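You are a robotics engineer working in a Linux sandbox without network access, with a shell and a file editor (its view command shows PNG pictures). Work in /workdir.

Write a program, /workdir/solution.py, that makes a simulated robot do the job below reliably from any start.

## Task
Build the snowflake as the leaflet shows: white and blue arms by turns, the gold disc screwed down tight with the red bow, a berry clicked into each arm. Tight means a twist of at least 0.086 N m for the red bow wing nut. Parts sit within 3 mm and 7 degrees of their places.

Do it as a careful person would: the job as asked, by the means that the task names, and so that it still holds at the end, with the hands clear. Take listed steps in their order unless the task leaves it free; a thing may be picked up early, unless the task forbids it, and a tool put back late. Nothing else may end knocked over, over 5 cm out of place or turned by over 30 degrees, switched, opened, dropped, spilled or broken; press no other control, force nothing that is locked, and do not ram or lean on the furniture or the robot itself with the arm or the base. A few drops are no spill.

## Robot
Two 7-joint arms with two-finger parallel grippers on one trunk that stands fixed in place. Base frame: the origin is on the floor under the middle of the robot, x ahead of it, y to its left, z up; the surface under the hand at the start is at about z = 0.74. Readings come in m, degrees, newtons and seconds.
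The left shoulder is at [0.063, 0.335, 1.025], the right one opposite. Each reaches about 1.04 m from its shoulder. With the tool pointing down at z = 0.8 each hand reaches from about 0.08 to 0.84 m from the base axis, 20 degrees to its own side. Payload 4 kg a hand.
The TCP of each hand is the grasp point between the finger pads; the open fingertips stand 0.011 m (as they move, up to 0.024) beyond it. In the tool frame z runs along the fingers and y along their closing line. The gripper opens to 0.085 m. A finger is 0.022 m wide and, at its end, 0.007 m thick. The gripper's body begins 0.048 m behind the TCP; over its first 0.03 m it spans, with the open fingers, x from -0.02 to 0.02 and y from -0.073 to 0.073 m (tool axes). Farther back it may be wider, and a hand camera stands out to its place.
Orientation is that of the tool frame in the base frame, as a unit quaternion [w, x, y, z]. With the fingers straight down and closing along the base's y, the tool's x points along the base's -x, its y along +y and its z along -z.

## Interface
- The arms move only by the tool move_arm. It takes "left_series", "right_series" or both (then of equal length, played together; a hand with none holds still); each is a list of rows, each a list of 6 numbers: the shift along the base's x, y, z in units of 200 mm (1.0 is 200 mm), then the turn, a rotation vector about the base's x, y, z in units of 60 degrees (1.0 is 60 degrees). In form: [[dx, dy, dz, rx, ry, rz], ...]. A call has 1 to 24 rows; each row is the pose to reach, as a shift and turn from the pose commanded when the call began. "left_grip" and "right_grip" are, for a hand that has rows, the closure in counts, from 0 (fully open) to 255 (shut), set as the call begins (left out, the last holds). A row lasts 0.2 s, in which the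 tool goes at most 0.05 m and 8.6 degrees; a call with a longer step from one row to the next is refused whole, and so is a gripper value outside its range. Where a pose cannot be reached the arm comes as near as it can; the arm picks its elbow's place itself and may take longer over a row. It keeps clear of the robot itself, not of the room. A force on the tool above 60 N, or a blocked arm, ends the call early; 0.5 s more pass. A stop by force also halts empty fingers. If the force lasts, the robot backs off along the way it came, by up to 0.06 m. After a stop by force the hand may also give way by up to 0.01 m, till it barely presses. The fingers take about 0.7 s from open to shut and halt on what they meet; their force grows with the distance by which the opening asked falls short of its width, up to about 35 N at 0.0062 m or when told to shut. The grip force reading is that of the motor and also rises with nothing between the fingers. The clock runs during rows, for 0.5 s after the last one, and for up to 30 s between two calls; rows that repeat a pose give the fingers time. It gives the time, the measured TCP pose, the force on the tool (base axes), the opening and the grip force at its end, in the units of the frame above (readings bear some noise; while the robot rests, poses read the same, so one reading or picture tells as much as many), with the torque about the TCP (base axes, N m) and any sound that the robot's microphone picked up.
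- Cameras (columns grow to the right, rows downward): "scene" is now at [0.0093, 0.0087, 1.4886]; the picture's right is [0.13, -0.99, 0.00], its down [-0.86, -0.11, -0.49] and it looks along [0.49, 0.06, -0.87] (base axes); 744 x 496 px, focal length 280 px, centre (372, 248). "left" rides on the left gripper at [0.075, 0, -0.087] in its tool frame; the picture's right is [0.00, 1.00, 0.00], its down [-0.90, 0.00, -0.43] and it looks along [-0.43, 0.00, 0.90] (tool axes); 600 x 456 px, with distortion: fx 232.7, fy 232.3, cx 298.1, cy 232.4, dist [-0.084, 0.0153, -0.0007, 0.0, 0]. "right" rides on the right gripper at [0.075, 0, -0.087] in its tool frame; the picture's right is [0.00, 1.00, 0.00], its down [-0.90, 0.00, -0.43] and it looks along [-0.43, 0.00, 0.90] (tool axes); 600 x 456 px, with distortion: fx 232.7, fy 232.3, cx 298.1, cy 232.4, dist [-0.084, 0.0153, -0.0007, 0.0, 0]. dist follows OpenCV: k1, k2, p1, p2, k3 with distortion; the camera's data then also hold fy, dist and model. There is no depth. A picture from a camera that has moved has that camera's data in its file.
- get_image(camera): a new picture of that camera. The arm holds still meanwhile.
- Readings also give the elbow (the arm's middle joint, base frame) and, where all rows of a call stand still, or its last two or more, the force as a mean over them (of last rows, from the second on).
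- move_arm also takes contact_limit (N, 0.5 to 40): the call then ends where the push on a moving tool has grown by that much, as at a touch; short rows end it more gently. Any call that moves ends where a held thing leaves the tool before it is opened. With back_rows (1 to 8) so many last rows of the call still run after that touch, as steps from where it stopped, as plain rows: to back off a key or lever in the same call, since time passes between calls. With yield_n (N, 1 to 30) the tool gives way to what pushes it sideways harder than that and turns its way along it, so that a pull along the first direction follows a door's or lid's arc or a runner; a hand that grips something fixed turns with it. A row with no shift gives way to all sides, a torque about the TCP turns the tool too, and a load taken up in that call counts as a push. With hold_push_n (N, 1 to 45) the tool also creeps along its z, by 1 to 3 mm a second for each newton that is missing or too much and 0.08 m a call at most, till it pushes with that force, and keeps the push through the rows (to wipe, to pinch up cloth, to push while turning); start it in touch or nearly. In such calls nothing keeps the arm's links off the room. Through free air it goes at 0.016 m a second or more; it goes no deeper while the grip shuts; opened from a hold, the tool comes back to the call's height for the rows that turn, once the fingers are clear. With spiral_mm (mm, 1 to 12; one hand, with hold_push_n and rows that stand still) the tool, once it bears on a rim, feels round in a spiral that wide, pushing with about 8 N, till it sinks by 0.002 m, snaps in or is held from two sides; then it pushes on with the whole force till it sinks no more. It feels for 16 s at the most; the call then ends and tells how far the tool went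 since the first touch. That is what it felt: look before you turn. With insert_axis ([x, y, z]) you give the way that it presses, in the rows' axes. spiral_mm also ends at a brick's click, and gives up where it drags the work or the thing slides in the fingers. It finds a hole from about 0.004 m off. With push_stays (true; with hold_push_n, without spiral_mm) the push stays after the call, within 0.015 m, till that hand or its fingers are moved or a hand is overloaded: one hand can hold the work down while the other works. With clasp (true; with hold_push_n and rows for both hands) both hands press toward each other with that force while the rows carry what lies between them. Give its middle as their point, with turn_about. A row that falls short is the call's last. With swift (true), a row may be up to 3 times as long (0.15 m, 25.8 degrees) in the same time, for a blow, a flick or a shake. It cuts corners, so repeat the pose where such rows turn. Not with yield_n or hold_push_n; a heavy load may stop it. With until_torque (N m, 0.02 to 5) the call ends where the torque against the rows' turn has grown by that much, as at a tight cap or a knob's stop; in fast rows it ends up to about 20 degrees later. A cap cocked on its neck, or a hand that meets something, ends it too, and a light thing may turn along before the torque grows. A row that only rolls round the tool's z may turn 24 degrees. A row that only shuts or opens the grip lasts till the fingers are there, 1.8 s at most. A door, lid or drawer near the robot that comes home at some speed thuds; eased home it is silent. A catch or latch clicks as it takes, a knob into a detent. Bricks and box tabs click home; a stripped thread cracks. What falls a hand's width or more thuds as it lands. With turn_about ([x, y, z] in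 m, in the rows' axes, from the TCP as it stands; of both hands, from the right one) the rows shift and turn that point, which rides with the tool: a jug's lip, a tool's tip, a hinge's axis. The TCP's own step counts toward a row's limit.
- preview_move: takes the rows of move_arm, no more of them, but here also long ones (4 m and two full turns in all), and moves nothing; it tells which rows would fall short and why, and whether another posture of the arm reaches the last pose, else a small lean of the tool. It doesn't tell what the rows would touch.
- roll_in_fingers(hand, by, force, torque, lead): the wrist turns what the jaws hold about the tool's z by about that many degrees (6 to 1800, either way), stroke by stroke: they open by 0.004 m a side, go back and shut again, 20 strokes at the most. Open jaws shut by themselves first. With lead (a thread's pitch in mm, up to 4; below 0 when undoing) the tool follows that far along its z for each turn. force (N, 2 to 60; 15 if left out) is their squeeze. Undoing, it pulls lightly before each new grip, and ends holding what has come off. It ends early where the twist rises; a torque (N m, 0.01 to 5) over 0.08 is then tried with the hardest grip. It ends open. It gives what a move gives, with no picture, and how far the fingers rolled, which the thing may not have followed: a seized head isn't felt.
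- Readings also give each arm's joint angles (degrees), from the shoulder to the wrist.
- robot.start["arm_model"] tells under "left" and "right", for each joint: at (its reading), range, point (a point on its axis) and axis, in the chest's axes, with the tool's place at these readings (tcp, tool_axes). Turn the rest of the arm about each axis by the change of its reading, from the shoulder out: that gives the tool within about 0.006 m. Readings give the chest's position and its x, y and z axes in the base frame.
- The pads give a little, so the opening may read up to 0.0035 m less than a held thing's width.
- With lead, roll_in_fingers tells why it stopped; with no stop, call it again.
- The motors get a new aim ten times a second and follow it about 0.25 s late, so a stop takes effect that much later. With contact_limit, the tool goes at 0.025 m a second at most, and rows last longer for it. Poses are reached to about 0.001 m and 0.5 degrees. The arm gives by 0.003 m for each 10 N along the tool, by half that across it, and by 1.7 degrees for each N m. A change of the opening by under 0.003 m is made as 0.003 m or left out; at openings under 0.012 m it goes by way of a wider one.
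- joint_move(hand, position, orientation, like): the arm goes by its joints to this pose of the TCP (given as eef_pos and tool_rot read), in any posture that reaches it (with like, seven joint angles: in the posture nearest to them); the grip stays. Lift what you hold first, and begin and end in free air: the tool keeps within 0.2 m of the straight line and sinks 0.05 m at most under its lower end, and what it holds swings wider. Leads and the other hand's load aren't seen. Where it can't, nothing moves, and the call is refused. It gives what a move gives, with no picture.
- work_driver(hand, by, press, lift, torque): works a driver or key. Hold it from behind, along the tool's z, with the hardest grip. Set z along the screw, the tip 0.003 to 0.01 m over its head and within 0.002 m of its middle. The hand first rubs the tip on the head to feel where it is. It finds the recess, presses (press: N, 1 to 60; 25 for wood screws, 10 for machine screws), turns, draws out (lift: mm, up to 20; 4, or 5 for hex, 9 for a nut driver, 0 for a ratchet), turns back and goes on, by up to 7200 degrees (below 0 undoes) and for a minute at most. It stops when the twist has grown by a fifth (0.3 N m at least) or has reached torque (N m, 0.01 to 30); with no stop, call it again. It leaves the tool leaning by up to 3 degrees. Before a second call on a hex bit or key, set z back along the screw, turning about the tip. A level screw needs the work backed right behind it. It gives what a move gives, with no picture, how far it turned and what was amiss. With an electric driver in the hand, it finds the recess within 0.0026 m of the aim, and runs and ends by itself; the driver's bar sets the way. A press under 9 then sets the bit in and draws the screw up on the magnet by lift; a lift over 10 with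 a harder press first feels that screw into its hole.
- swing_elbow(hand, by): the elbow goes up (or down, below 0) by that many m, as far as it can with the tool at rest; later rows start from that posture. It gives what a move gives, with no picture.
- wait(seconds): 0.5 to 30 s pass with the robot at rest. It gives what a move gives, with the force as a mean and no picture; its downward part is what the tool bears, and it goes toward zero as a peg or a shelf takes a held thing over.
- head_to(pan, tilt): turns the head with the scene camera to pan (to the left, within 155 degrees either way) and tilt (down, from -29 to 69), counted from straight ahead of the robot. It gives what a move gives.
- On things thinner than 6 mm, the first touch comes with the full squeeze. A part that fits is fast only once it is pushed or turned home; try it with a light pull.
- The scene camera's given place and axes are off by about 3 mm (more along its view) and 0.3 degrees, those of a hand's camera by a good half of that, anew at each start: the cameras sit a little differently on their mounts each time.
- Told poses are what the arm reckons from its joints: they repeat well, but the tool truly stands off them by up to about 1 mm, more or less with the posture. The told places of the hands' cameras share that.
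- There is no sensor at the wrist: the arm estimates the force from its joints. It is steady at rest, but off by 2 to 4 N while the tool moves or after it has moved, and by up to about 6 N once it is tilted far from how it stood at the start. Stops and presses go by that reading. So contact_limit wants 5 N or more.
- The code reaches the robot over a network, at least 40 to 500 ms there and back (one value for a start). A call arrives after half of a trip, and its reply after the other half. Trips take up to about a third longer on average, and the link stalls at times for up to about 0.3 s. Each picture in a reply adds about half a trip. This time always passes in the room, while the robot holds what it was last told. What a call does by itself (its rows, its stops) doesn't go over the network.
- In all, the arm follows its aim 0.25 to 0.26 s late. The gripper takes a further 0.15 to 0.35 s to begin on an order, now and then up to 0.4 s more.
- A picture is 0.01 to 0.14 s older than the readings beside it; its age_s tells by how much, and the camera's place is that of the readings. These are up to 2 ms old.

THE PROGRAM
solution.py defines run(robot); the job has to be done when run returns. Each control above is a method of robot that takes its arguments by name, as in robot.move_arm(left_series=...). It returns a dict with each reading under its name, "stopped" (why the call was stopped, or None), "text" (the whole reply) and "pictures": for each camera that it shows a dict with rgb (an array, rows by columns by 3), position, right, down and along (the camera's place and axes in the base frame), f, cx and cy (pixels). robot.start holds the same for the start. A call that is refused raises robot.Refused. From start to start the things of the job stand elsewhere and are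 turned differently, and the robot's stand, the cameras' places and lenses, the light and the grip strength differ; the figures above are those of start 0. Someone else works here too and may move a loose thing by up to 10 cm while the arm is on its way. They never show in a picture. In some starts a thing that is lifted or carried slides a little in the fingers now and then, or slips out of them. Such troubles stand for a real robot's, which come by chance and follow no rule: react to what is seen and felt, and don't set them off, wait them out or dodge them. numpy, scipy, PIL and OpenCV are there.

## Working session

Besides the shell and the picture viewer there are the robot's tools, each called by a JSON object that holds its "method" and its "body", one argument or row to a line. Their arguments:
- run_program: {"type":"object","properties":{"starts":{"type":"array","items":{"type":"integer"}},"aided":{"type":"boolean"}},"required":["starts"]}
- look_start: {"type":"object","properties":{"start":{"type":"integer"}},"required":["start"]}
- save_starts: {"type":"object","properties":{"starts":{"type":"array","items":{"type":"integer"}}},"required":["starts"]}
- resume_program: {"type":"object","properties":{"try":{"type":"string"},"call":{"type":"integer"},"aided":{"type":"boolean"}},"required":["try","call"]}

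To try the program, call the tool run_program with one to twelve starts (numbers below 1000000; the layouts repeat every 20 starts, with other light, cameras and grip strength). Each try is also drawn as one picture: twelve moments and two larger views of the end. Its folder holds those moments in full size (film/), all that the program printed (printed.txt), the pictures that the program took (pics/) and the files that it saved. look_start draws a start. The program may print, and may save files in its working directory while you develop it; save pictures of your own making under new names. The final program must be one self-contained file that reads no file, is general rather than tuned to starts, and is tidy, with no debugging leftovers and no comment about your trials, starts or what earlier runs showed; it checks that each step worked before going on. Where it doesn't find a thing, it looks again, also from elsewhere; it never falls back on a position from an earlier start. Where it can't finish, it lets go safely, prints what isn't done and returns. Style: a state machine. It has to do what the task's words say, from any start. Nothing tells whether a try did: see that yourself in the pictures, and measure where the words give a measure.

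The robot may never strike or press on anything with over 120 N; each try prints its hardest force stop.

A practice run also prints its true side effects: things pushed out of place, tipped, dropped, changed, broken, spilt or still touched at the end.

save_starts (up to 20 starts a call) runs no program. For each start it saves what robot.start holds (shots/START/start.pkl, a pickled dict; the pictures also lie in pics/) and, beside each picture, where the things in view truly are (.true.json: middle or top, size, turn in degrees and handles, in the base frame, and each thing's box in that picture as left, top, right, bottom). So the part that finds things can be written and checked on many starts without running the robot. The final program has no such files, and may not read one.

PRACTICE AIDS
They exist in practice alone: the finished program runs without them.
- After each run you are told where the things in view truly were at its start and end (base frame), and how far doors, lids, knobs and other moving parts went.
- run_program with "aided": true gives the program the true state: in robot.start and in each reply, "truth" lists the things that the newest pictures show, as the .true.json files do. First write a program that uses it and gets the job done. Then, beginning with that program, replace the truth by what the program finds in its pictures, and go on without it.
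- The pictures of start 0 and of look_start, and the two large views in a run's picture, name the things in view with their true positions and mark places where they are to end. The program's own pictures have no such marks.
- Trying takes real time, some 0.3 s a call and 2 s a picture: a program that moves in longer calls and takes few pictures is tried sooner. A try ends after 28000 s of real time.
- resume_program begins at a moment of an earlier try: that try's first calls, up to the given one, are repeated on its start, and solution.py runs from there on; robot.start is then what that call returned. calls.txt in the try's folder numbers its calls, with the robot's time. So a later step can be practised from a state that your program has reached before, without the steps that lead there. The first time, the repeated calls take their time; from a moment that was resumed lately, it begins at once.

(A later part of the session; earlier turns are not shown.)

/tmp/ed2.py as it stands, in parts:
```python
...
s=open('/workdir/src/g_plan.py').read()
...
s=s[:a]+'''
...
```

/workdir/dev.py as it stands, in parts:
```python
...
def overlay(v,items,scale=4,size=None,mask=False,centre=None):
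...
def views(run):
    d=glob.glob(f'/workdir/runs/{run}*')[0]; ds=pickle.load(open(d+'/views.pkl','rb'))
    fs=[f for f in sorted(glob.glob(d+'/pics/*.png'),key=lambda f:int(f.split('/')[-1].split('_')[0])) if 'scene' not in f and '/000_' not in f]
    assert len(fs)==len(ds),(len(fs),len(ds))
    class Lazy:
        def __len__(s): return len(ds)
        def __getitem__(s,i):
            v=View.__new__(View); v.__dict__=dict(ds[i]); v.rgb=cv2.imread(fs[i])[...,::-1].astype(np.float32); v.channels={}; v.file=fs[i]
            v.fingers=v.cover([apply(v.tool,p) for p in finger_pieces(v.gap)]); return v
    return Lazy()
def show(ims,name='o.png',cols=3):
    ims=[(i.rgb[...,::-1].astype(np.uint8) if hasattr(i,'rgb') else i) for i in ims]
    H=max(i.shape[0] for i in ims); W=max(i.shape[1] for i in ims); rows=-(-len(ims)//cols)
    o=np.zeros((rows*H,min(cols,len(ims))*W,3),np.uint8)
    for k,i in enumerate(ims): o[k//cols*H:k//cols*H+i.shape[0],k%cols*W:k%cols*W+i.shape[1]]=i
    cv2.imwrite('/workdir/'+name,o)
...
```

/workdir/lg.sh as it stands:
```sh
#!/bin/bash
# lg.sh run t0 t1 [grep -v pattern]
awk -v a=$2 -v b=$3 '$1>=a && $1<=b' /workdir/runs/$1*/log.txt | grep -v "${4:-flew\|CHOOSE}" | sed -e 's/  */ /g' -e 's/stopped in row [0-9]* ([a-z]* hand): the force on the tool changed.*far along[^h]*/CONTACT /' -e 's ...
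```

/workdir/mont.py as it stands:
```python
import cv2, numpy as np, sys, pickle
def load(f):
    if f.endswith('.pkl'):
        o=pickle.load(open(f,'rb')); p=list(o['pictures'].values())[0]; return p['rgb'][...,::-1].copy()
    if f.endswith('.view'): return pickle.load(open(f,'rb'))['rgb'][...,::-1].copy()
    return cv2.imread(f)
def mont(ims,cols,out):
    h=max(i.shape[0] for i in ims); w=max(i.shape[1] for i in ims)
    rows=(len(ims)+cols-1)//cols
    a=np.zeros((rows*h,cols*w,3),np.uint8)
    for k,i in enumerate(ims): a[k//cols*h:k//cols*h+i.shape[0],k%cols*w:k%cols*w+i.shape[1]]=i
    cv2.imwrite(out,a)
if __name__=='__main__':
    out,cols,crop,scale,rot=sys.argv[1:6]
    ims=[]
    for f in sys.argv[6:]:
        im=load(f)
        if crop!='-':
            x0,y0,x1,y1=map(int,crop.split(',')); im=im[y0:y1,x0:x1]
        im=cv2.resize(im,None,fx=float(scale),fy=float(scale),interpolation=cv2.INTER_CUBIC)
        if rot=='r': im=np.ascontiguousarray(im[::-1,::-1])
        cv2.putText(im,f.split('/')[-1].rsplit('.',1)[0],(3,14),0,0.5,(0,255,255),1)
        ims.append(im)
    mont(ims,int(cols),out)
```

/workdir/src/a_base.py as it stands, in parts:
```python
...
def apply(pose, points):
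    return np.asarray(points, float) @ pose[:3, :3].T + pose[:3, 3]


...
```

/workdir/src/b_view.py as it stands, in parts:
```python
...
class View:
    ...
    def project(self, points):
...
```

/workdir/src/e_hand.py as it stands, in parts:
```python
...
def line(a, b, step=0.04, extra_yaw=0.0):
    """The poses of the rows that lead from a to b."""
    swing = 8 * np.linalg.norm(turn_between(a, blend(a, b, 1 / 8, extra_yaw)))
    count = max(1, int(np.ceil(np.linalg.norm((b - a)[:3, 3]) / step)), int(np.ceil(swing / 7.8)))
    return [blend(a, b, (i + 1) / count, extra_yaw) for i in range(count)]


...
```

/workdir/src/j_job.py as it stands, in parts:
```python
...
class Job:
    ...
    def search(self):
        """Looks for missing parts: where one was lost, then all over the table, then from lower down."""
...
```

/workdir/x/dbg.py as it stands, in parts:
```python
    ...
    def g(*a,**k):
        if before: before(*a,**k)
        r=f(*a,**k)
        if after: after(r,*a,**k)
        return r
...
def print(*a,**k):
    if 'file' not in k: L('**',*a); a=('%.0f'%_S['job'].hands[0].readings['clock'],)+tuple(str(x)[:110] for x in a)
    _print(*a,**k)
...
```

```bash
cd /workdir; ls runs/024_start51 runs/024_start51/film; tail -22 runs/024_start51/log.txt | sed -e 's/  */ /g' | cut -c1-170; ./lg.sh 024_start51 280 330
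```

```text
runs/024_start51:
bench.pkl
calls.txt
film
film.png
log.txt
pics
printed.txt
solution.py
views.pkl

runs/024_start51/film:
00_0s.png
01_48s.png
02_104s.png
03_150s.png
04_232s.png
05_366s.png
06_566s.png
07_737s.png
08_906s.png
09_1061s.png
10_1306s.png
11_1540s.png
1525.4 sight ('bow', 0) [-0.3 0.8 0.2] ypr[118.4 1.4 0.8] m 0.87 seen 1.00
1525.4 seat ('berry', 0) [ 607.5 -151.6 774.9] ypr[0. 0. 0.] m 0.96 seen 0.74
1525.4 sight ('berry', 0) [-0.3 -0.6 -3. ] ypr[-0. 0. 0.] m 1.00 seen 1.00
1525.4 seat ('berry', 1) [567.1 -81.2 774.8] ypr[0. 0. 0.] m 0.93 seen 0.77
1525.4 sight ('berry', 1) [-0.2 -0.3 -0.5] ypr[ 0. 0. -0.] m 1.00 seen 1.00
1525.4 seat ('berry', 2) [488.8 -80.3 774.9] ypr[0. 0. 0.] m 0.94 seen 0.73
1525.4 sight ('berry', 2) [-0.2 -0.3 -0.1] ypr[ 0. 0. -0.] m 0.96 seen 1.00
1525.4 seat ('berry', 3) [ 445.4 -149.3 774.6] ypr[0. 0. 0.] m 0.98 seen 0.74
1525.4 sight ('berry', 3) [ 0. -0.1 -0.2] ypr[ 0. 0. -0.] m 1.00 seen 1.00
1525.4 seat ('berry', 4) [ 484.5 -219.3 774.7] ypr[0. 0. 0.] m 0.95 seen 0.73
1525.4 sight ('berry', 4) [-0.2 0.2 -0.6] ypr[-0. 0. 0.] m 0.95 seen 1.00
1525.4 seat ('berry', 5) [ 567.1 -220.5 774.8] ypr[0. 0. 0.] m 0.94 seen 0.73
1525.4 sight ('berry', 5) [-0.2 0.1 -0.6] ypr[0. 0. 0.] m 1.00 seen 1.00
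1533.5 flew right [ 526.5 -150.4 869.6] ypr[ -88.1 0.3 -179.8] [ 37. 37. 26. 92. -19. 55. -93.]
1533.5 look 232 call 1101 right [ 525.8 -150.9 869.4] ypr[ -88. 0.3 -180. ] gap 0.0852
1533.5 saw missing []
1533.5 seat ('berry', 0) [ 607.1 -152.8 774.6] ypr[0. 0. 0.] m 0.95 seen 0.73
1533.5 sight ('berry', 0) [-0. 0.2 -0.4] ypr[ 0. 0. -0.] m 0.88 seen 1.00
1533.5 CHOOSE call 1101 cpu 205
1533.5 FINISH call 1101 cpu 205
1540.0 flew right [ 359.3 -449.4 999.4] ypr[ 0.5 0.2 -179.9] [-10. 5. 14. 110. -1. 65. 24.]
1540.0 ** The snowflake is built.
 281.1 look 55 call 202 right [562.6 -89.2 794.9] ypr[-119.5 0.2 -179.8] gap 0.0448
 281.1 held [-0.2 -0.4 7.6] ypr[-179.8 0.4 180. ] m 0.99 [0.99 1. ]
 281.1 seat ('arm', 1) [562.7 -89.4 767. ] ypr[60. 0. 0.] m 1.00 seen 0.98
 282.2 look 56 call 204 right [561.3 -89.4 794.5] ypr[-119.5 0.2 -179.8] gap 0.0448
 282.2 held [-0.1 -0.4 7.6] ypr[-179.8 0.4 180. ] m 0.98 [0.98 1. ]
 282.2 seat ('arm', 1) [562.6 -89.4 767. ] ypr[60. 0. 0.] m 1.00 seen 0.98
 284.1 sink 20.1 of 19.5 [0. 1.5 3.3] None 
 285.4 grip 57.0 -> 56.8 0.1
 286.8 look 57 call 208 right [561.6 -89.3 824.9] ypr[-119.5 0.2 -179.8] gap 0.0568
 286.8 seat ('arm', 1) [562.4 -89.3 767. ] ypr[60.1 0. 0. ] m 1.00 seen 1.00
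 286.8 sight ('arm', 1) [-0.4 0.4 -0.8] ypr[-0. -0.2 -0.2] m 0.95 seen 1.00
 286.8 plan disc [628.9 -340.7 749.5] ypr[-0. -0.2 0.2] d0.17 right cost 0.8 g0.0 key ('disc', 0) tool [628.8 -340.8 778.5] ypr[-120. 0.3 -180. ] place [527.6 -150.1 767. ] ypr[20.1 0. 0. ]
 286.8 APPROACH call 208 cpu 28
 290.7 look 58 call 211 right [628.3 -340.6 827.9] ypr[-119.9 0.2 -179.9] gap 0.0416
 290.7 saw dis[630, -341, 749]t0 missing []
 290.7 plan disc [629.6 -340.6 749.2] ypr[-0. -0. 0.3] d0.17 right cost 0.2 g0.0 key ('disc', 0) tool [629.6 -340.8 778.2] ypr[-120. 0.3 179.9] place [527.6 -150.1 767. ] ypr[20.1 0. 0. ]
 290.7 PICK call 211 cpu 29
 295.4 sink 28.2 of 28.0 [0.2 2.3 3.2] None 
 295.4 look 59 call 215 right [628.9 -341.3 778.3] ypr[-119.9 0.4 179.5] gap 0.0416
 296.9 grip 26.0 -> 30.8 19.5
 298.3 look 60 call 218 right [629.1 -340.5 828.5] ypr[-119.9 0.4 179.5] gap 0.0308
 298.3 held [-0. -0.3 29.1] ypr[-120. 0.3 179.7] m 0.93 [0.9 1. ]
 298.3 PLACE call 218 cpu 29
 301.5 look 61 call 221 right [526.4 -150.5 830.1] ypr[-99.8 0.2 179.5] gap 0.0308
 301.5 held [-0. -0.3 29.1] ypr[-120. 0.3 179.7] m 0.85 [0.78 1. ]
 301.5 seat ('disc', 0) [527.6 -150.5 767. ] ypr[0. 0. 0.] m 0.98 seen 0.42
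 302.6 look 62 call 223 right [527.8 -150.7 821. ] ypr[-99.8 0.2 179.5] gap 0.0308
 302.6 held [-0. -0.3 29.1] ypr[-120. 0.3 179.7] m 0.92 [0.88 1. ]
 302.6 seat ('disc', 0) [527.6 -150.4 767. ] ypr[-0. 0. 0.] m 1.00 seen 0.42
 304.3 sink 5.0 of 26.5 [0.5 1.2 1.3] CONTACT he tool got 
 304.3 ** place: the disc does not go down over the stud
 304.3 RECOVER call 224 cpu 29
 305.4 look 63 call 226 right [527.8 -150.6 835.2] ypr[-99.8 0.2 179.5] gap 0.0308
 305.4 held [-0. -0.3 29.1] ypr[-120. 0.3 179.7] m 0.88 [0.82 1. ]
 305.4 saw missing ['disc']
 305.4 PLACE call 226 cpu 30
 308.0 look 64 call 229 right [526.8 -150.7 830.9] ypr[-99.8 0.2 179.5] gap 0.0308
 308.0 held [-0. -0.3 29.1] ypr[-120. 0.3 179.7] m 0.85 [0.78 1. ]
 308.0 seat ('disc', 0) [528. -150.3 767. ] ypr[-0.1 0. 0. ] m 0.98 seen 0.42
 309.1 look 65 call 231 right [527.4 -151.3 820.5] ypr[-99.8 0.2 179.5] gap 0.0308
 309.1 held [-0. -0.3 29.1] ypr[-120. 0.3 179.7] m 0.88 [0.82 1. ]
 309.1 seat ('disc', 0) [528.2 -149.9 767. ] ypr[-0. 0. 0.] m 0.98 seen 0.40
 310.2 look 66 call 233 right [528.2 -151.5 820.3] ypr[-99.8 0.2 179.4] gap 0.0308
 310.2 held [-0. -0.3 29.1] ypr[-120. 0.3 179.7] m 0.95 [0.92 1. ]
 310.2 seat ('disc', 0) [527.9 -150.1 767. ] ypr[-0. 0. 0.] m 0.98 seen 0.39
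 311.3 look 67 call 235 right [527.4 -150.1 820.3] ypr[-99.8 0.2 179.5] gap 0.0308
 311.3 held [-0. -0.3 29.1] ypr[-120. 0.3 179.7] m 0.91 [0.86 1. ]
 311.3 seat ('disc', 0) [528.1 -150. 767. ] ypr[-0. 0. 0.] m 0.94 seen 0.40
 312.4 look 68 call 237 right [528.6 -151.6 821.6] ypr[-99.8 0.2 179.5] gap 0.0308
 312.4 held [-0. -0.3 29.1] ypr[-120. 0.3 179.7] m 0.91 [0.86 1. ]
 312.4 seat ('disc', 0) [528.1 -150.2 767. ] ypr[-0. 0. 0.] m 0.95 seen 0.42
 313.6 look 69 call 239 right [527.3 -151.3 820.3] ypr[-99.8 0.2 179.5] gap 0.0308
 313.6 held [-0. -0.3 29.1] ypr[-120. 0.3 179.7] m 0.91 [0.86 1. ]
 313.6 seat ('disc', 0) [528. -150.1 767. ] ypr[-0. 0. 0.] m 0.98 seen 0.40
 316.3 sink 23.8 of 26.5 [0.6 0.9 3.6] CONTACT he tool got 
 317.6 grip 42.0 -> 42.0 0.1
 319.0 look 70 call 243 right [527.5 -151.6 846.8] ypr[-99.8 0.2 179.5] gap 0.042
 319.0 seat ('disc', 0) [528. -150.1 767. ] ypr[-0. 0. 0.] m 1.00 seen 0.76
 319.0 sight ('disc', 0) [-0.5 -1.1 0.4] ypr[-0. -0.8 0.5] m 0.87 seen 1.00
 319.0 plan bow [472.3 -518.5 748.1] ypr[179. 2.1 -89. ] d0.23 right cost 6.3 g1.0 key None tool [471.3 -536.7 764.8] ypr[91.5 -50. 176.7] place [473.1 -457.6 752.1] ypr[0. 0. -15.]
 319.0 APPROACH call 243 cpu 38
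 319.0 swing
```

View /workdir/runs/024_start51/film.png

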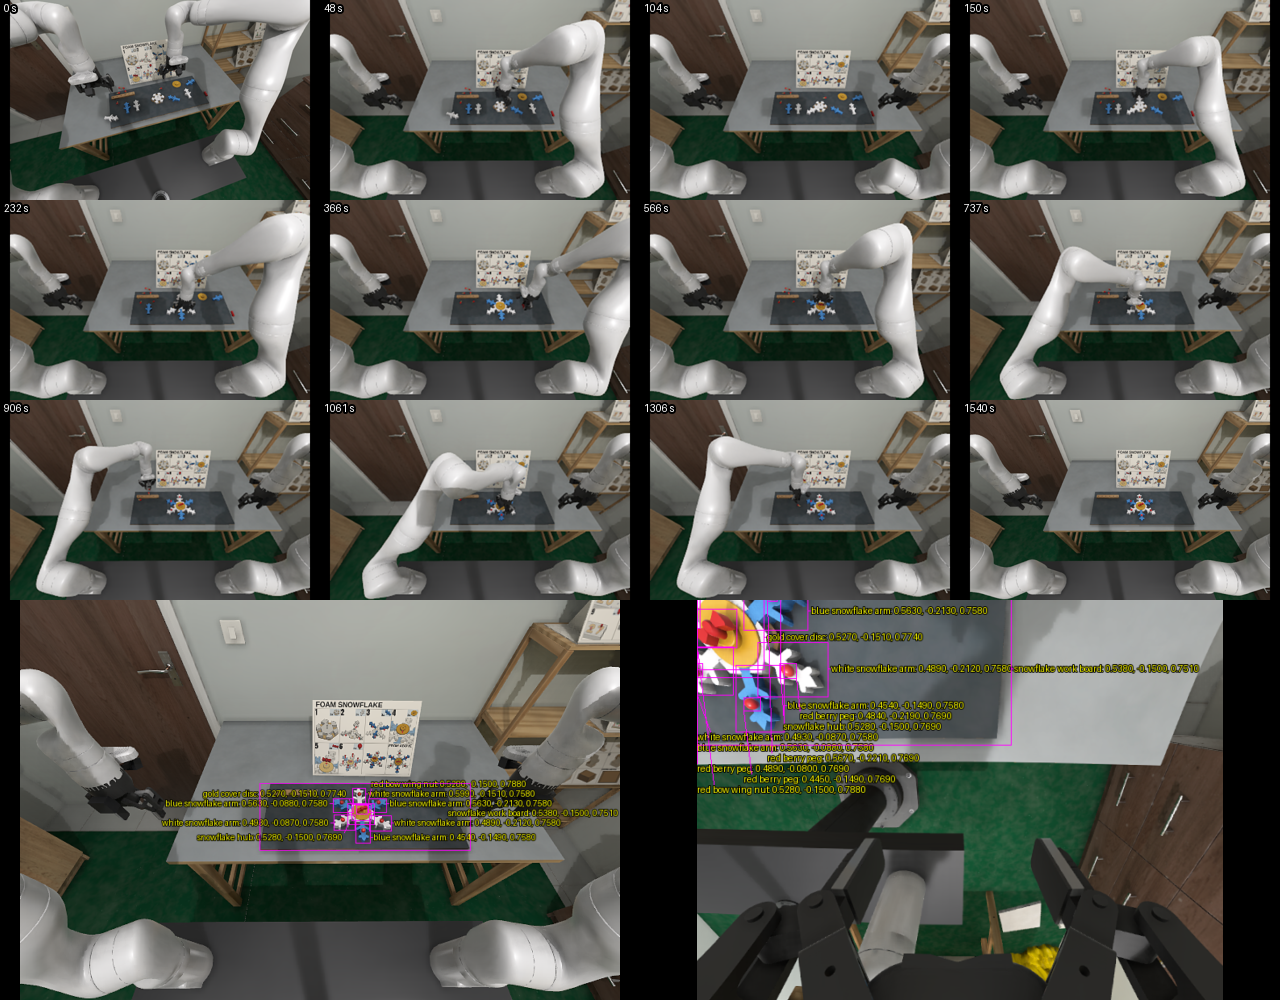

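```bash
cd /workdir && cat > x/end.py <<'E'
from dev import *
import sys
ims=[]
for run in sys.argv[1:]:
    d=glob.glob(f'runs/{run}*')[0]
    f=[f for f in sorted(glob.glob(d+'/pics/*.png'),key=lambda f:int(f.split('/')[-1].split('_')[0])) if 'scene' not in f][-1]
    im=cv2.imread(f)[20:340,130:470].copy(); cv2.putText(im,run,(4,14),0,.5,(0,255,0),1); ims.append(im)
show(ims,cols=4)
E
./py x/end.py 024_start40 024_start51
cat > sm.sh <<'E'
#!/bin/bash
# one line per pick: what was planned, how it went
python3 - "$@" <<'P'
import sys,re,glob
for run in sys.argv[1:]:
    print('==',run); plan=''; out=[]; looks=0
    for l in open(glob.glob(f'/workdir/runs/{run}*')[0]+'/log.txt'):
        l=re.sub(r'\s+',' ',l).replace('[ ','[').strip(); t=l.split(' ')[0]
        m=re.search(r'plan (\w+) \[(.*?)\] ypr\[(.*?)\] d\S+ (\w+) cost (\S+) g(\S+) key (.*?) tool .*? ypr\[(.*?)\] place \[(.*?)\]',l)
        r=lambda s:','.join(str(round(float(x))) for x in s.split()[:2])
        if m: plan=f"{m[1][:3]}@{r(m[2])} {m[4][0]} c{m[5]} g{m[6]} t{r(m[8]).split(',')[1]} ->{m[7][-2] if m[7]!='None' else 'LAY'+r(m[9])}"
        if ' PICK' in l: out.append(f'\n{t[:-2]} {plan}')
        if ' FASTEN' in l: out.append(f'\n{t[:-2]} FASTEN')
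        for w in ('SEARCH','INSPECT','swing','repose','cannot','ADOPT'):
            if ' '+w in l: out.append(w)
        if '**' in l: out.append(l[l.index('**'):][:90])
        m=re.search(r'push \S+ \d+ N (\w+) .* peak \[(.*)\]',l)
        if m: out.append(f"push {m[1]} {max(map(int,m[2].split(',')))}N")
    print(' '.join(out))
P
E
chmod +x sm.sh; ./sm.sh 024_start40 024_start51
```

```text
== 024_start40

78 whi@358,164 r c1.4 g0.0 t0 ->2 
124 whi@357,-234 l c0.2 g0.0 t0 ->0 
149 blu@346,-114 l c1.3 g1.0 t0 ->LAY358,-165 
175 whi@362,387 l c4.1 g2.2 t0 ->4 
204 blu@358,-164 l c0.2 g0.0 t0 ->1 
237 blu@358,235 r c1.2 g1.0 t0 ->3 
267 ber@421,-81 r c0.9 g0.0 t0 ->LAY428,165 
291 blu@317,-330 r c4.6 g1.9 t-14 ->5 
314 dis@480,-190 r c0.2 g0.0 t0 ->0 
339 bow@501,-265 r c0.2 g0.0 t0 ->0 
368 FASTEN swing 
560 ber@479,174 r c0.1 g0.0 t0 ->0 push True 10N 
598 ber@583,318 l c1.7 g0.0 t0 ->LAY428,-165 
628 ber@430,-164 l c0.9 g0.0 t-55 ->1 swing push False 9N ADOPT 
656 FASTEN push True 5N 
687 ber@430,166 r c1.0 g0.0 t-55 ->2 push False 11N ADOPT 
715 FASTEN push True 8N 
742 ber@489,-46 r c0.8 g0.0 t0 ->LAY428,165 
771 ber@428,164 r c0.2 g0.0 t0 ->LAY428,165 
799 ber@428,164 r c1.0 g0.0 t-55 ->3 push False 12N ADOPT 
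830 FASTEN push True 7N 
860 ber@514,266 l c19.0 g3.0 t0 ->LAY428,165 
886 ber@430,164 l c1.2 g0.0 t0 ->LAY428,-165 
914 ber@428,-166 l c1.0 g0.0 t-55 ->4 push False 11N ADOPT 
942 FASTEN push True 5N 
966 ber@458,378 l c19.5 g3.0 t0 ->LAY428,165 
992 ber@429,163 l c1.2 g0.0 t0 ->LAY428,-165 
1016 ber@427,-166 l c1.0 g0.0 t-55 ->5 push False 10N ADOPT 
1044 FASTEN push True 8N INSPECT ** The snowflake is built.
== 024_start51

76 whi@456,197 l c0.9 g0.8 t1 ->2 
108 ber@615,-201 r c1.0 g0.0 t0 ->LAY577,49 
133 whi@508,-385 r c1.2 g1.0 t1 ->0 
159 blu@490,-266 r c0.3 g0.0 t0 ->LAY508,-316 
188 whi@506,15 r c1.5 g0.0 t0 ->4 
213 blu@507,-317 r c0.2 g0.0 t0 ->3 
239 blu@506,85 r c0.2 g0.0 t0 ->5 
262 blu@608,-452 r c0.6 g0.0 t0 ->1 
290 dis@630,-341 r c0.2 g0.0 t0 ->0 ** place: the disc does not go down over the stud swing repose 
349 bow@472,-520 r c19.4 g1.0 t0 ->LAY508,-309 
383 bow@507,-307 r c4.6 g1.0 t-50 ->LAY508,-318 
415 bow@508,-320 r c0.2 g0.0 t0 ->0 
444 FASTEN 
637 ber@577,50 r c1.1 g0.0 t-55 ->0 swing push False 15N ADOPT 
674 FASTEN swing push True 13N 
711 ber@727,122 l c1.0 g0.0 t-55 ->1 push False 10N ADOPT 
739 FASTEN push True 11N 
771 ber@570,163 l c0.2 g0.0 t0 ->LAY577,154 
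795 ber@572,152 l c0.2 g0.0 t0 ->LAY577,154 
818 ber@678,126 l c0.5 g0.0 t0 ->LAY577,84 
843 ber@577,82 l c0.2 g0.0 t0 ->LAY577,84 
865 ber@581,85 l c1.0 g0.0 t-55 ->2 swing push True 10N swing 
906 ber@664,92 l c0.8 g0.0 t0 ->LAY577,84 
934 ber@578,82 l c1.1 g0.0 t-55 ->3 swing push False 14N swing 
977 ber@460,-144 l c0.7 g0.0 t0 ->LAY542,14 
1002 ber@552,-3 l c0.2 g0.0 t0 ->LAY542,14 
1027 ber@542,14 l c1.1 g0.0 t-55 ->3 push False 9N ADOPT 
1054 FASTEN push False 17N 
1081 FASTEN push True 14N SEARCH 
1128 ber@712,89 l c2.6 g1.2 t0 ->LAY578,85 
1149 ber@576,90 l c1.3 g0.0 t-55 ->4 swing push False 10N ADOPT SEARCH 
1220 FASTEN push True 13N 
1255 ber@596,152 l c18.9 g3.0 t0 ->LAY543,15 
1279 ber@542,14 l c0.2 g0.0 t0 ->LAY543,15 
1306 ber@544,16 l c0.2 g0.0 t0 ->LAY543,15 swing 
1451 ber@530,18 l c2.2 g0.0 t-55 ->5 swing repose push False 8N ADOPT 
1490 FASTEN push True 22N INSPECT ** The snowflake is built.
```

View /workdir/o.png

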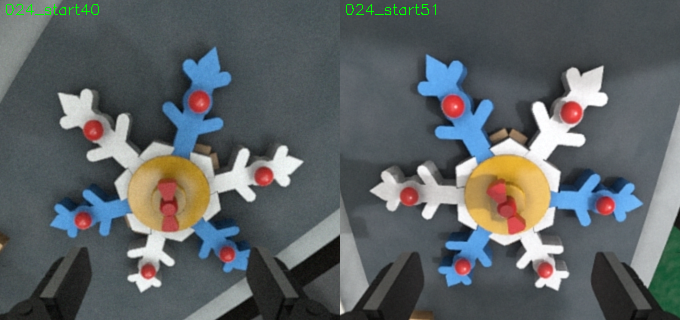

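```bash
cd /workdir && W=165 ./lg.sh 024_start51 771 866 "flew\|CHOOSE\|grip\|PLACE\|APPROACH" | head -60
```

```text
 771.4 look 119 call 575 left [564.3 162.7 826.4] ypr[-12.7 -0.1 -179.8] gap 0.024
 771.4 saw ber[678, 126, 757]t90 ber[665, 92, 757]t90 ber[570, 163, 757]t91 missing []
 771.4 plan berry [569.7 163.1 756.6] ypr[-9.4 89.5 -176.2] d0.17 left cost 0.2 g0.0 key None tool [566.7 163.8 776.6] ypr[-13.3 0. 180. ] place [577.1 154.4 757.1] 
 771.4 PICK call 575 cpu 87
 778.0 sink 27.5 of 28.0 [-1.2 0. 0. ] None heard: snap
 778.0 look 120 call 579 left [565.8 161.6 777.2] ypr[-13.2 -0.1 -179.9] gap 0.024
 781.2 look 121 call 582 left [566. 161.8 826.7] ypr[-13.2 -0.1 -179.8] gap 0.0152
 781.2 held [3.2 -1. 21.2] ypr[142.1 -89.5 -142.1] m 0.92 [0.82 1. ]
 786.0 look 122 call 585 left [579.2 157. 803.1] ypr[90.2 18.4 -179.6] gap 0.0152
 786.0 held [3.2 -1. 21.2] ypr[142.1 -89.5 -142.1] m 0.87 [0.71 1. ]
 788.3 sink 24.8 of 24.8 [-0.1 -0.8 -0.4] None heard: snap
 791.0 look 123 call 589 left [578.7 156.8 829.1] ypr[90.2 18.4 -179.7] gap 0.0236
 791.0 saw ber[572, 151, 757]t91 ber[684, 117, 748]t89 ber[712, 89, 748]t73 ber[665, 92, 757]t90 missing []
 791.0 plan berry [571.9 151.2 756.6] ypr[84.2 89.3 175.7] d0.17 left cost 0.2 g0.0 key None tool [571.8 148.2 776.6] ypr[88.6 0. 180. ] place [577.1 154.4 757.1] yp
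 795.9 look 124 call 592 left [572.9 147.1 826.8] ypr[88.6 0. -179.7] gap 0.0236
 795.9 saw ber[572, 152, 757]t90 ber[678, 127, 757]t91 ber[712, 90, 748]t73 ber[665, 93, 757]t90 missing []
 795.9 plan berry [572. 151.5 756.6] ypr[89. 89.6 -179.1] d0.17 left cost 0.2 g0.0 key None tool [571.9 148.5 776.6] ypr[88.1 0. 180. ] place [577.1 154.4 757.1] ypr
 795.9 PICK call 592 cpu 92
 802.5 sink 28.3 of 28.0 [-1. -0.3 -0.7] None heard: snap
 802.5 look 125 call 596 left [572.4 147.5 776.7] ypr[88. 0.1 -179.7] gap 0.0236
 806.2 look 126 call 599 left [573.1 147. 826.3] ypr[88. 0. -179.8] gap 0.0152
 806.2 held [3. -1.1 22.3] ypr[30.3 -89.5 -30.6] m 0.77 [0.8 0.75]
 808.8 look 127 call 602 left [578.8 158.6 804. ] ypr[89.9 19.5 -179.5] gap 0.0152
 808.8 held [3. -1.1 22.3] ypr[30.3 -89.5 -30.6] m 0.87 [0.74 0.98]
 811.1 sink 24.7 of 24.9 [-0.7 0.6 0.6] None heard: snap
 814.2 look 128 call 606 left [578.9 158.2 829.7] ypr[89.9 19.5 -179.6] gap 0.0236
 814.2 saw ber[595, 153, 757]t91 ber[678, 126, 756]t92 ber[711, 90, 748]t73 ber[664, 93, 757]t73 missing []
 814.2 plan berry [677.6 126.5 756.5] ypr[95.8 87.7 -173. ] d0.21 left cost 0.7 g0.0 key None tool [677.5 123.5 776.5] ypr[88.8 0. 180. ] place [577.2 84.4 757.1] yp
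 818.7 look 129 call 609 left [677.9 122.2 826.5] ypr[89. 0.2 -179.9] gap 0.0236
 818.7 saw ber[595, 152, 757]t73 ber[678, 126, 757]t91 missing []
 818.7 plan berry [677.9 126.2 756.6] ypr[88.9 89.5 -177.4] d0.17 left cost 0.5 g0.0 key None tool [677.7 123.2 776.6] ypr[86.3 0. 180. ] place [577.2 84.4 757.1] yp
 818.7 PICK call 609 cpu 97
 825.3 sink 28.6 of 28.0 [-0.4 0.1 -1.3] None heard: snap
 825.3 look 130 call 613 left [677.8 122. 776.7] ypr[86.6 0.2 -180. ] gap 0.0236
 829.8 look 131 call 617 left [679.7 122.4 827. ] ypr[86.1 0.2 -180. ] gap 0.0152
 829.8 held [3.1 -0.9 22.4] ypr[173.9 -89.7 -174.6] m 0.99 [0.97 1. ]
 832.9 look 132 call 620 left [581.6 86. 804.9] ypr[59.4 19. 179.9] gap 0.0152
 832.9 held [3.1 -0.9 22.4] ypr[173.9 -89.7 -174.6] m 0.83 [0.85 0.82]
 835.2 sink 26.4 of 25.6 [-1.4 0.4 -0.6] None heard: snap
 837.9 look 133 call 624 left [581.8 85.4 828.9] ypr[59.5 18.9 179.9] gap 0.0236
 837.9 saw ber[712, 89, 748]t73 ber[595, 152, 757]t90 ber[665, 92, 757]t90 ber[576, 82, 757]t91 missing []
 837.9 plan berry [576.5 82.4 756.6] ypr[58.2 89.1 179.8] d0.17 left cost 0.2 g0.0 key None tool [574.9 79.8 776.6] ypr[58.4 0. 180. ] place [577.2 84.4 757.1] ypr[-
 843.0 look 134 call 627 left [576.6 77.9 827.3] ypr[58.5 0.2 -179.7] gap 0.0236
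 843.0 saw ber[712, 89, 748]t73 ber[595, 152, 757]t90 ber[665, 92, 757]t74 ber[577, 83, 757]t91 missing []
 843.0 plan berry [576.7 82.5 756.5] ypr[59.2 88.9 -178.9] d0.17 left cost 0.2 g0.0 key None tool [575.2 80. 776.5] ypr[58.2 0. 180. ] place [577.2 84.4 757.1] ypr[-
 843.0 PICK call 627 cpu 102
 849.8 sink 28.0 of 28.0 [-1.4 -0.2 -0.7] None heard: snap
 849.8 look 135 call 631 left [577. 78.5 776.7] ypr[58.5 0.2 -179.7] gap 0.0236
 852.5 look 136 call 634 left [576.7 78.2 827.1] ypr[58.5 0.2 -179.9] gap 0.0152
 852.5 held [2.8 -1.2 23.2] ypr[21.6 -89.2 -21. ] m 0.91 [0.8 1. ]
 855.3 look 137 call 637 left [582.5 86.1 804.8] ypr[60.6 19.6 -179.4] gap 0.0152
 855.3 held [2.8 -1.2 23.2] ypr[21.6 -89.2 -21. ] m 0.89 [0.86 0.91]
 857.6 sink 24.8 of 24.9 [-0.7 -0.4 -1. ] None heard: snap
 860.3 look 138 call 641 left [582.5 86.3 830.4] ypr[60.6 19.6 -179.4] gap 0.0236
 860.3 saw ber[712, 89, 748]t73 ber[595, 152, 757]t90 ber[665, 92, 757]t90 ber[580, 83, 757]t73 missing []
 860.3 plan berry [579.8 83.5 756.6] ypr[-118.5 73. 0.3] d0.17 left cost 1.3 g0.0 key ('berry', 2) tool [573.4 71.9 772.9] ypr[61.3 -55. 180. ] place [487.1 -80.9 77
 865.0 look 139 call 644 left [574.8 69.6 822. ] ypr[61.2 -54.9 -179.8] gap 0.0236
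 865.0 saw ber[595, 153, 757]t89 ber[712, 89, 748]t73 ber[665, 93, 757]t91 ber[581, 85, 757]t73 missing []
 865.0 plan berry [580.7 84.9 756.6] ypr[-119.4 72.7 0.4] d0.18 left cost 1.0 g0.0 key ('berry', 2) tool [574.1 73.4 773. ] ypr[60.2 -55. 180. ] place [487.1 -80.9 7
 865.0 PICK call 644 cpu 104
```

```bash
cd /workdir && W=175 ./lg.sh 024_start51 950 980 "flew\|CHOOSE\|grip\|PLACE\|APPROACH" | tail -16; echo ...; W=175 ./lg.sh 024_start51 1054 1100 "flew\|CHOOSE\|grip\|PLACE\|APPROACH\|seat" | head -14; echo ...; W=200 ./lg.sh 024_start51 1325 1452 "flew\|CHOOSE\|grip\|PLACE\|look" | head -40
```

```text
 954.3 look 153 call 705 left [433.9 -148.1 818.8] ypr[-179.5 18.6 -177.8] gap 0.016
 954.3 held [-5.9 -0.9 23.7] ypr[179.6 -18.8 -177.9] m 0.87 [0.78 0.95]
 954.3 seat ('berry', 3) [446. -149.1 774.2] ypr[0. 0. 0.] m 0.96 seen 0.66
 955.4 look 154 call 707 left [432.7 -147.5 808.5] ypr[-179.5 18.5 -177.8] gap 0.016
 955.4 held [-5.9 -0.9 23.7] ypr[179.6 -18.8 -177.9] m 0.81 [0.83 0.8 ]
 955.4 seat ('berry', 3) [446.2 -149.1 774.2] ypr[0. 0. 0.] m 0.95 seen 0.37
 957.1 sink 5.6 of 7.0 [0.2 0.1 1.9] None heard: snap
 966.6 push 9.3 22 N False [432.6 -148. 797.5] ypr[-179.5 18.6 -177.7] peak [4, 6, 8, 11, 12, 13, 12, 14, 14, 14, 1]
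 969.3 look 155 call 722 left [432.8 -147.3 846.9] ypr[-179.5 18.5 -177.8] gap 0.024
 969.3 saw ber[461, -144, 775]t88 missing []
 969.3 plan berry [460.7 -143.8 774.6] ypr[15.1 88.2 -0.5] d0.18 left cost 0.8 g0.0 key None tool [463.6 -143. 794.6] ypr[-164.4 0. -180. ] place [542.3 14.3 757.1] ypr[60. 71
 969.3 swing
 977.9 look 156 call 726 left [463.3 -143. 844.6] ypr[-164.2 -0.3 180. ] gap 0.024
 977.9 saw ber[460, -144, 775]t73 missing []
 977.9 plan berry [460.4 -143.9 774.7] ypr[18. 73.1 0.1] d0.17 left cost 0.7 g0.0 key None tool [463.2 -143. 794.7] ypr[-162.2 0. -180. ] place [542.3 14.3 757.1] ypr[60. 71. 
 977.9 PICK call 726 cpu 118
...
1054.1 look 171 call 785 left [432.8 -147.8 843. ] ypr[179.9 18. -179.5] gap 0.0244
1054.1 ADOPT berry [443.5 -148.7 779.4] ypr[-0. 0. -0.]
1054.1 saw ber[509, -72, 757]t72 missing []
1054.1 FASTEN call 785 cpu 129
1061.4 look 172 call 788 left [442.8 -150.4 849.8] ypr[-51.5 -0.1 179.7] gap 0.0504
1061.4 sight ('berry', 3) [0.1 0.2 3.9] ypr[-0. -0. 0.] m 1.00 seen 1.00
1079.0 push 9.9 30 N False [444.7 -149.6 810.3] ypr[-51.4 0.1 179.8] peak [-1, 0, 2, 4, 5, 6, 8, 10, 12, 13, 15, 17, 1]
1081.9 look 173 call 810 left [443.2 -150.5 859.4] ypr[-51.6 0.3 179.5] gap 0.05
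1081.9 sight ('berry', 3) [0.1 0.3 3.9] ypr[0. 0. 0.] m 1.00 seen 1.00
1081.9 FASTEN call 810 cpu 130
1084.1 look 174 call 813 left [443.3 -150.5 848.7] ypr[-51.6 0. 179.9] gap 0.05
1084.1 sight ('berry', 3) [0.1 0.2 3.8] ypr[0. -0. 0.] m 1.00 seen 1.00
1099.7 push 9.8 30 N True [444.2 -149.3 806.1] ypr[-52. -0.1 -179.8] peak [-1, 1, 3, 5, 6, 8, 9, 11, 13, 14, 12, 0]
...
1325.1 saw ber[529, 19, 757]t74 missing []
1325.1 plan berry [529. 19.1 756.5] ypr[91.5 73.7 0.5] d0.16 left cost 2.7 g0.0 key ('berry', 5) tool [528.8 32.3 772.9] ypr[-89.1 -55. 180. ] place [568. -220.1 774.5] ypr[-80. 0. 0.]
1325.1 APPROACH call 984 cpu 172
1330.1 saw ber[618, -179, 757]t125 missing []
1330.1 plan none
1330.1 swing
1346.3 saw ber[528, 20, 757]t74 missing []
1346.3 plan berry [528.1 20.1 756.5] ypr[91.6 73.6 0.1] d0.28 left cost 4.1 g0.0 key ('berry', 5) tool [527.8 33.3 772.9] ypr[-88.5 -55. 180. ] place [568. -220.1 774.5] ypr[-80. 0. 0.]
1346.3 APPROACH call 993 cpu 176
1357.9 saw ber[618, -179, 757]t73 missing []
1357.9 plan none
1369.5 saw ber[528, 20, 757]t74 missing []
1369.5 plan berry [528.2 20.1 756.5] ypr[92.1 73.6 -0.1] d0.28 left cost 4.2 g0.0 key ('berry', 5) tool [527.7 33.3 772.9] ypr[-87.8 -55. 180. ] place [568. -220.1 774.5] ypr[-80. 0. 0.]
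1369.5 APPROACH call 1003 cpu 180
1380.8 saw ber[618, -179, 757]t125 missing []
1380.8 plan none
1392.6 saw ber[528, 20, 757]t74 missing []
1392.6 plan berry [528.2 20.3 756.5] ypr[92. 74.3 -0. ] d0.28 left cost 4.3 g0.0 key ('berry', 5) tool [527.7 33.5 772.9] ypr[-88. -55. 180.] place [568. -220.1 774.5] ypr[-80. 0. 0.]
1392.6 APPROACH call 1013 cpu 185
1404.2 saw ber[617, -179, 757]t72 missing []
1404.2 plan none
1416.3 saw ber[528, 20, 757]t73 missing []
1416.3 plan berry [528.4 20.1 756.5] ypr[91.9 73.5 0.3] d0.28 left cost 4.1 g0.0 key ('berry', 5) tool [528.1 33.3 772.9] ypr[-88.4 -55. 180. ] place [568. -220.1 774.5] ypr[-80. 0. 0.]
1416.3 APPROACH call 1023 cpu 190
1428.0 saw ber[617, -179, 757]t72 missing []
1428.0 plan none
1440.0 saw ber[528, 20, 757]t74 missing []
1440.0 plan berry [528.3 20.3 756.5] ypr[91.3 74.2 0.3] d0.28 left cost 4.2 g0.0 key ('berry', 5) tool [528. 33.5 772.8] ypr[-89. -55. 180.] place [568. -220.1 774.5] ypr[-80. 0. 0.]
1440.0 APPROACH call 1033 cpu 194
1451.2 saw ber[530, 18, 757]t72 missing []
1451.2 plan berry [529.5 17.8 756.6] ypr[91.2 72.2 0.2] d0.18 left cost 2.2 g0.0 key ('berry', 5) tool [529.3 31. 773. ] ypr[-89. -55. 180.] place [568. -220.1 774.5] ypr[-80. 0. 0.]
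1451.2 PICK call 1038 cpu 196
```

```bash
cd /workdir && grep -n "look 15[0-4] \|held" runs/024_start51/log.txt | awk -F: '$2+0>934 && $2+0<956' | sed -e 's/  */ /g' | cut -c1-130; cat > x/t14.py <<'E'
from dev import *
V=views('024_start51'); ims=[]
for i in (120,121,125,126,135,136,150,151,152,154):
    v=V[i]; c=v.project(apply(v.tool,[0,0,.022])); 
    im=overlay(v,[],scale=4,size=80,centre=(298,252)); cv2.putText(im,str(i),(4,14),0,.5,(0,255,0),1)
    for y in range(0,320,40): cv2.line(im,(0,y),(320,y),(0,255,255),1)
    ims.append(im); print(i,c.round(1),v.gap)
show(ims,cols=6)
E
./py x/t14.py
```

```text
683: 934.3 look 150 call 693 left [573. 67.9 822.9] ypr[ 60.4 -54.9 -179.9] gap 0.0236
690: 941.7 look 151 call 698 left [573.7 68.9 773. ] ypr[ 61.2 -54.9 -179.9] gap 0.0236
692: 944.9 look 152 call 701 left [573.5 69.1 823.2] ypr[ 61.2 -54.8 -179.9] gap 0.016
693: 944.9 held [-5.9 -0.9 23.7] ypr[ 179.6 -18.8 -177.9] m 0.92 [0.83 1. ]
696: 954.3 look 153 call 705 left [ 433.9 -148.1 818.8] ypr[-179.5 18.6 -177.8] gap 0.016
697: 954.3 held [-5.9 -0.9 23.7] ypr[ 179.6 -18.8 -177.9] m 0.87 [0.78 0.95]
699: 955.4 look 154 call 707 left [ 432.7 -147.5 808.5] ypr[-179.5 18.5 -177.8] gap 0.016
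700: 955.4 held [-5.9 -0.9 23.7] ypr[ 179.6 -18.8 -177.9] m 0.81 [0.83 0.8 ]
120 [298.6 268.2] 0.024
121 [298.6 268.2] 0.0152
125 [298.6 268.2] 0.0236
126 [298.6 268.2] 0.0152
135 [298.6 268.2] 0.0236
136 [298.6 268.2] 0.0152
150 [298.6 268.2] 0.0236
151 [298.6 268.2] 0.0236
152 [298.6 268.2] 0.016
154 [298.6 268.2] 0.016
```

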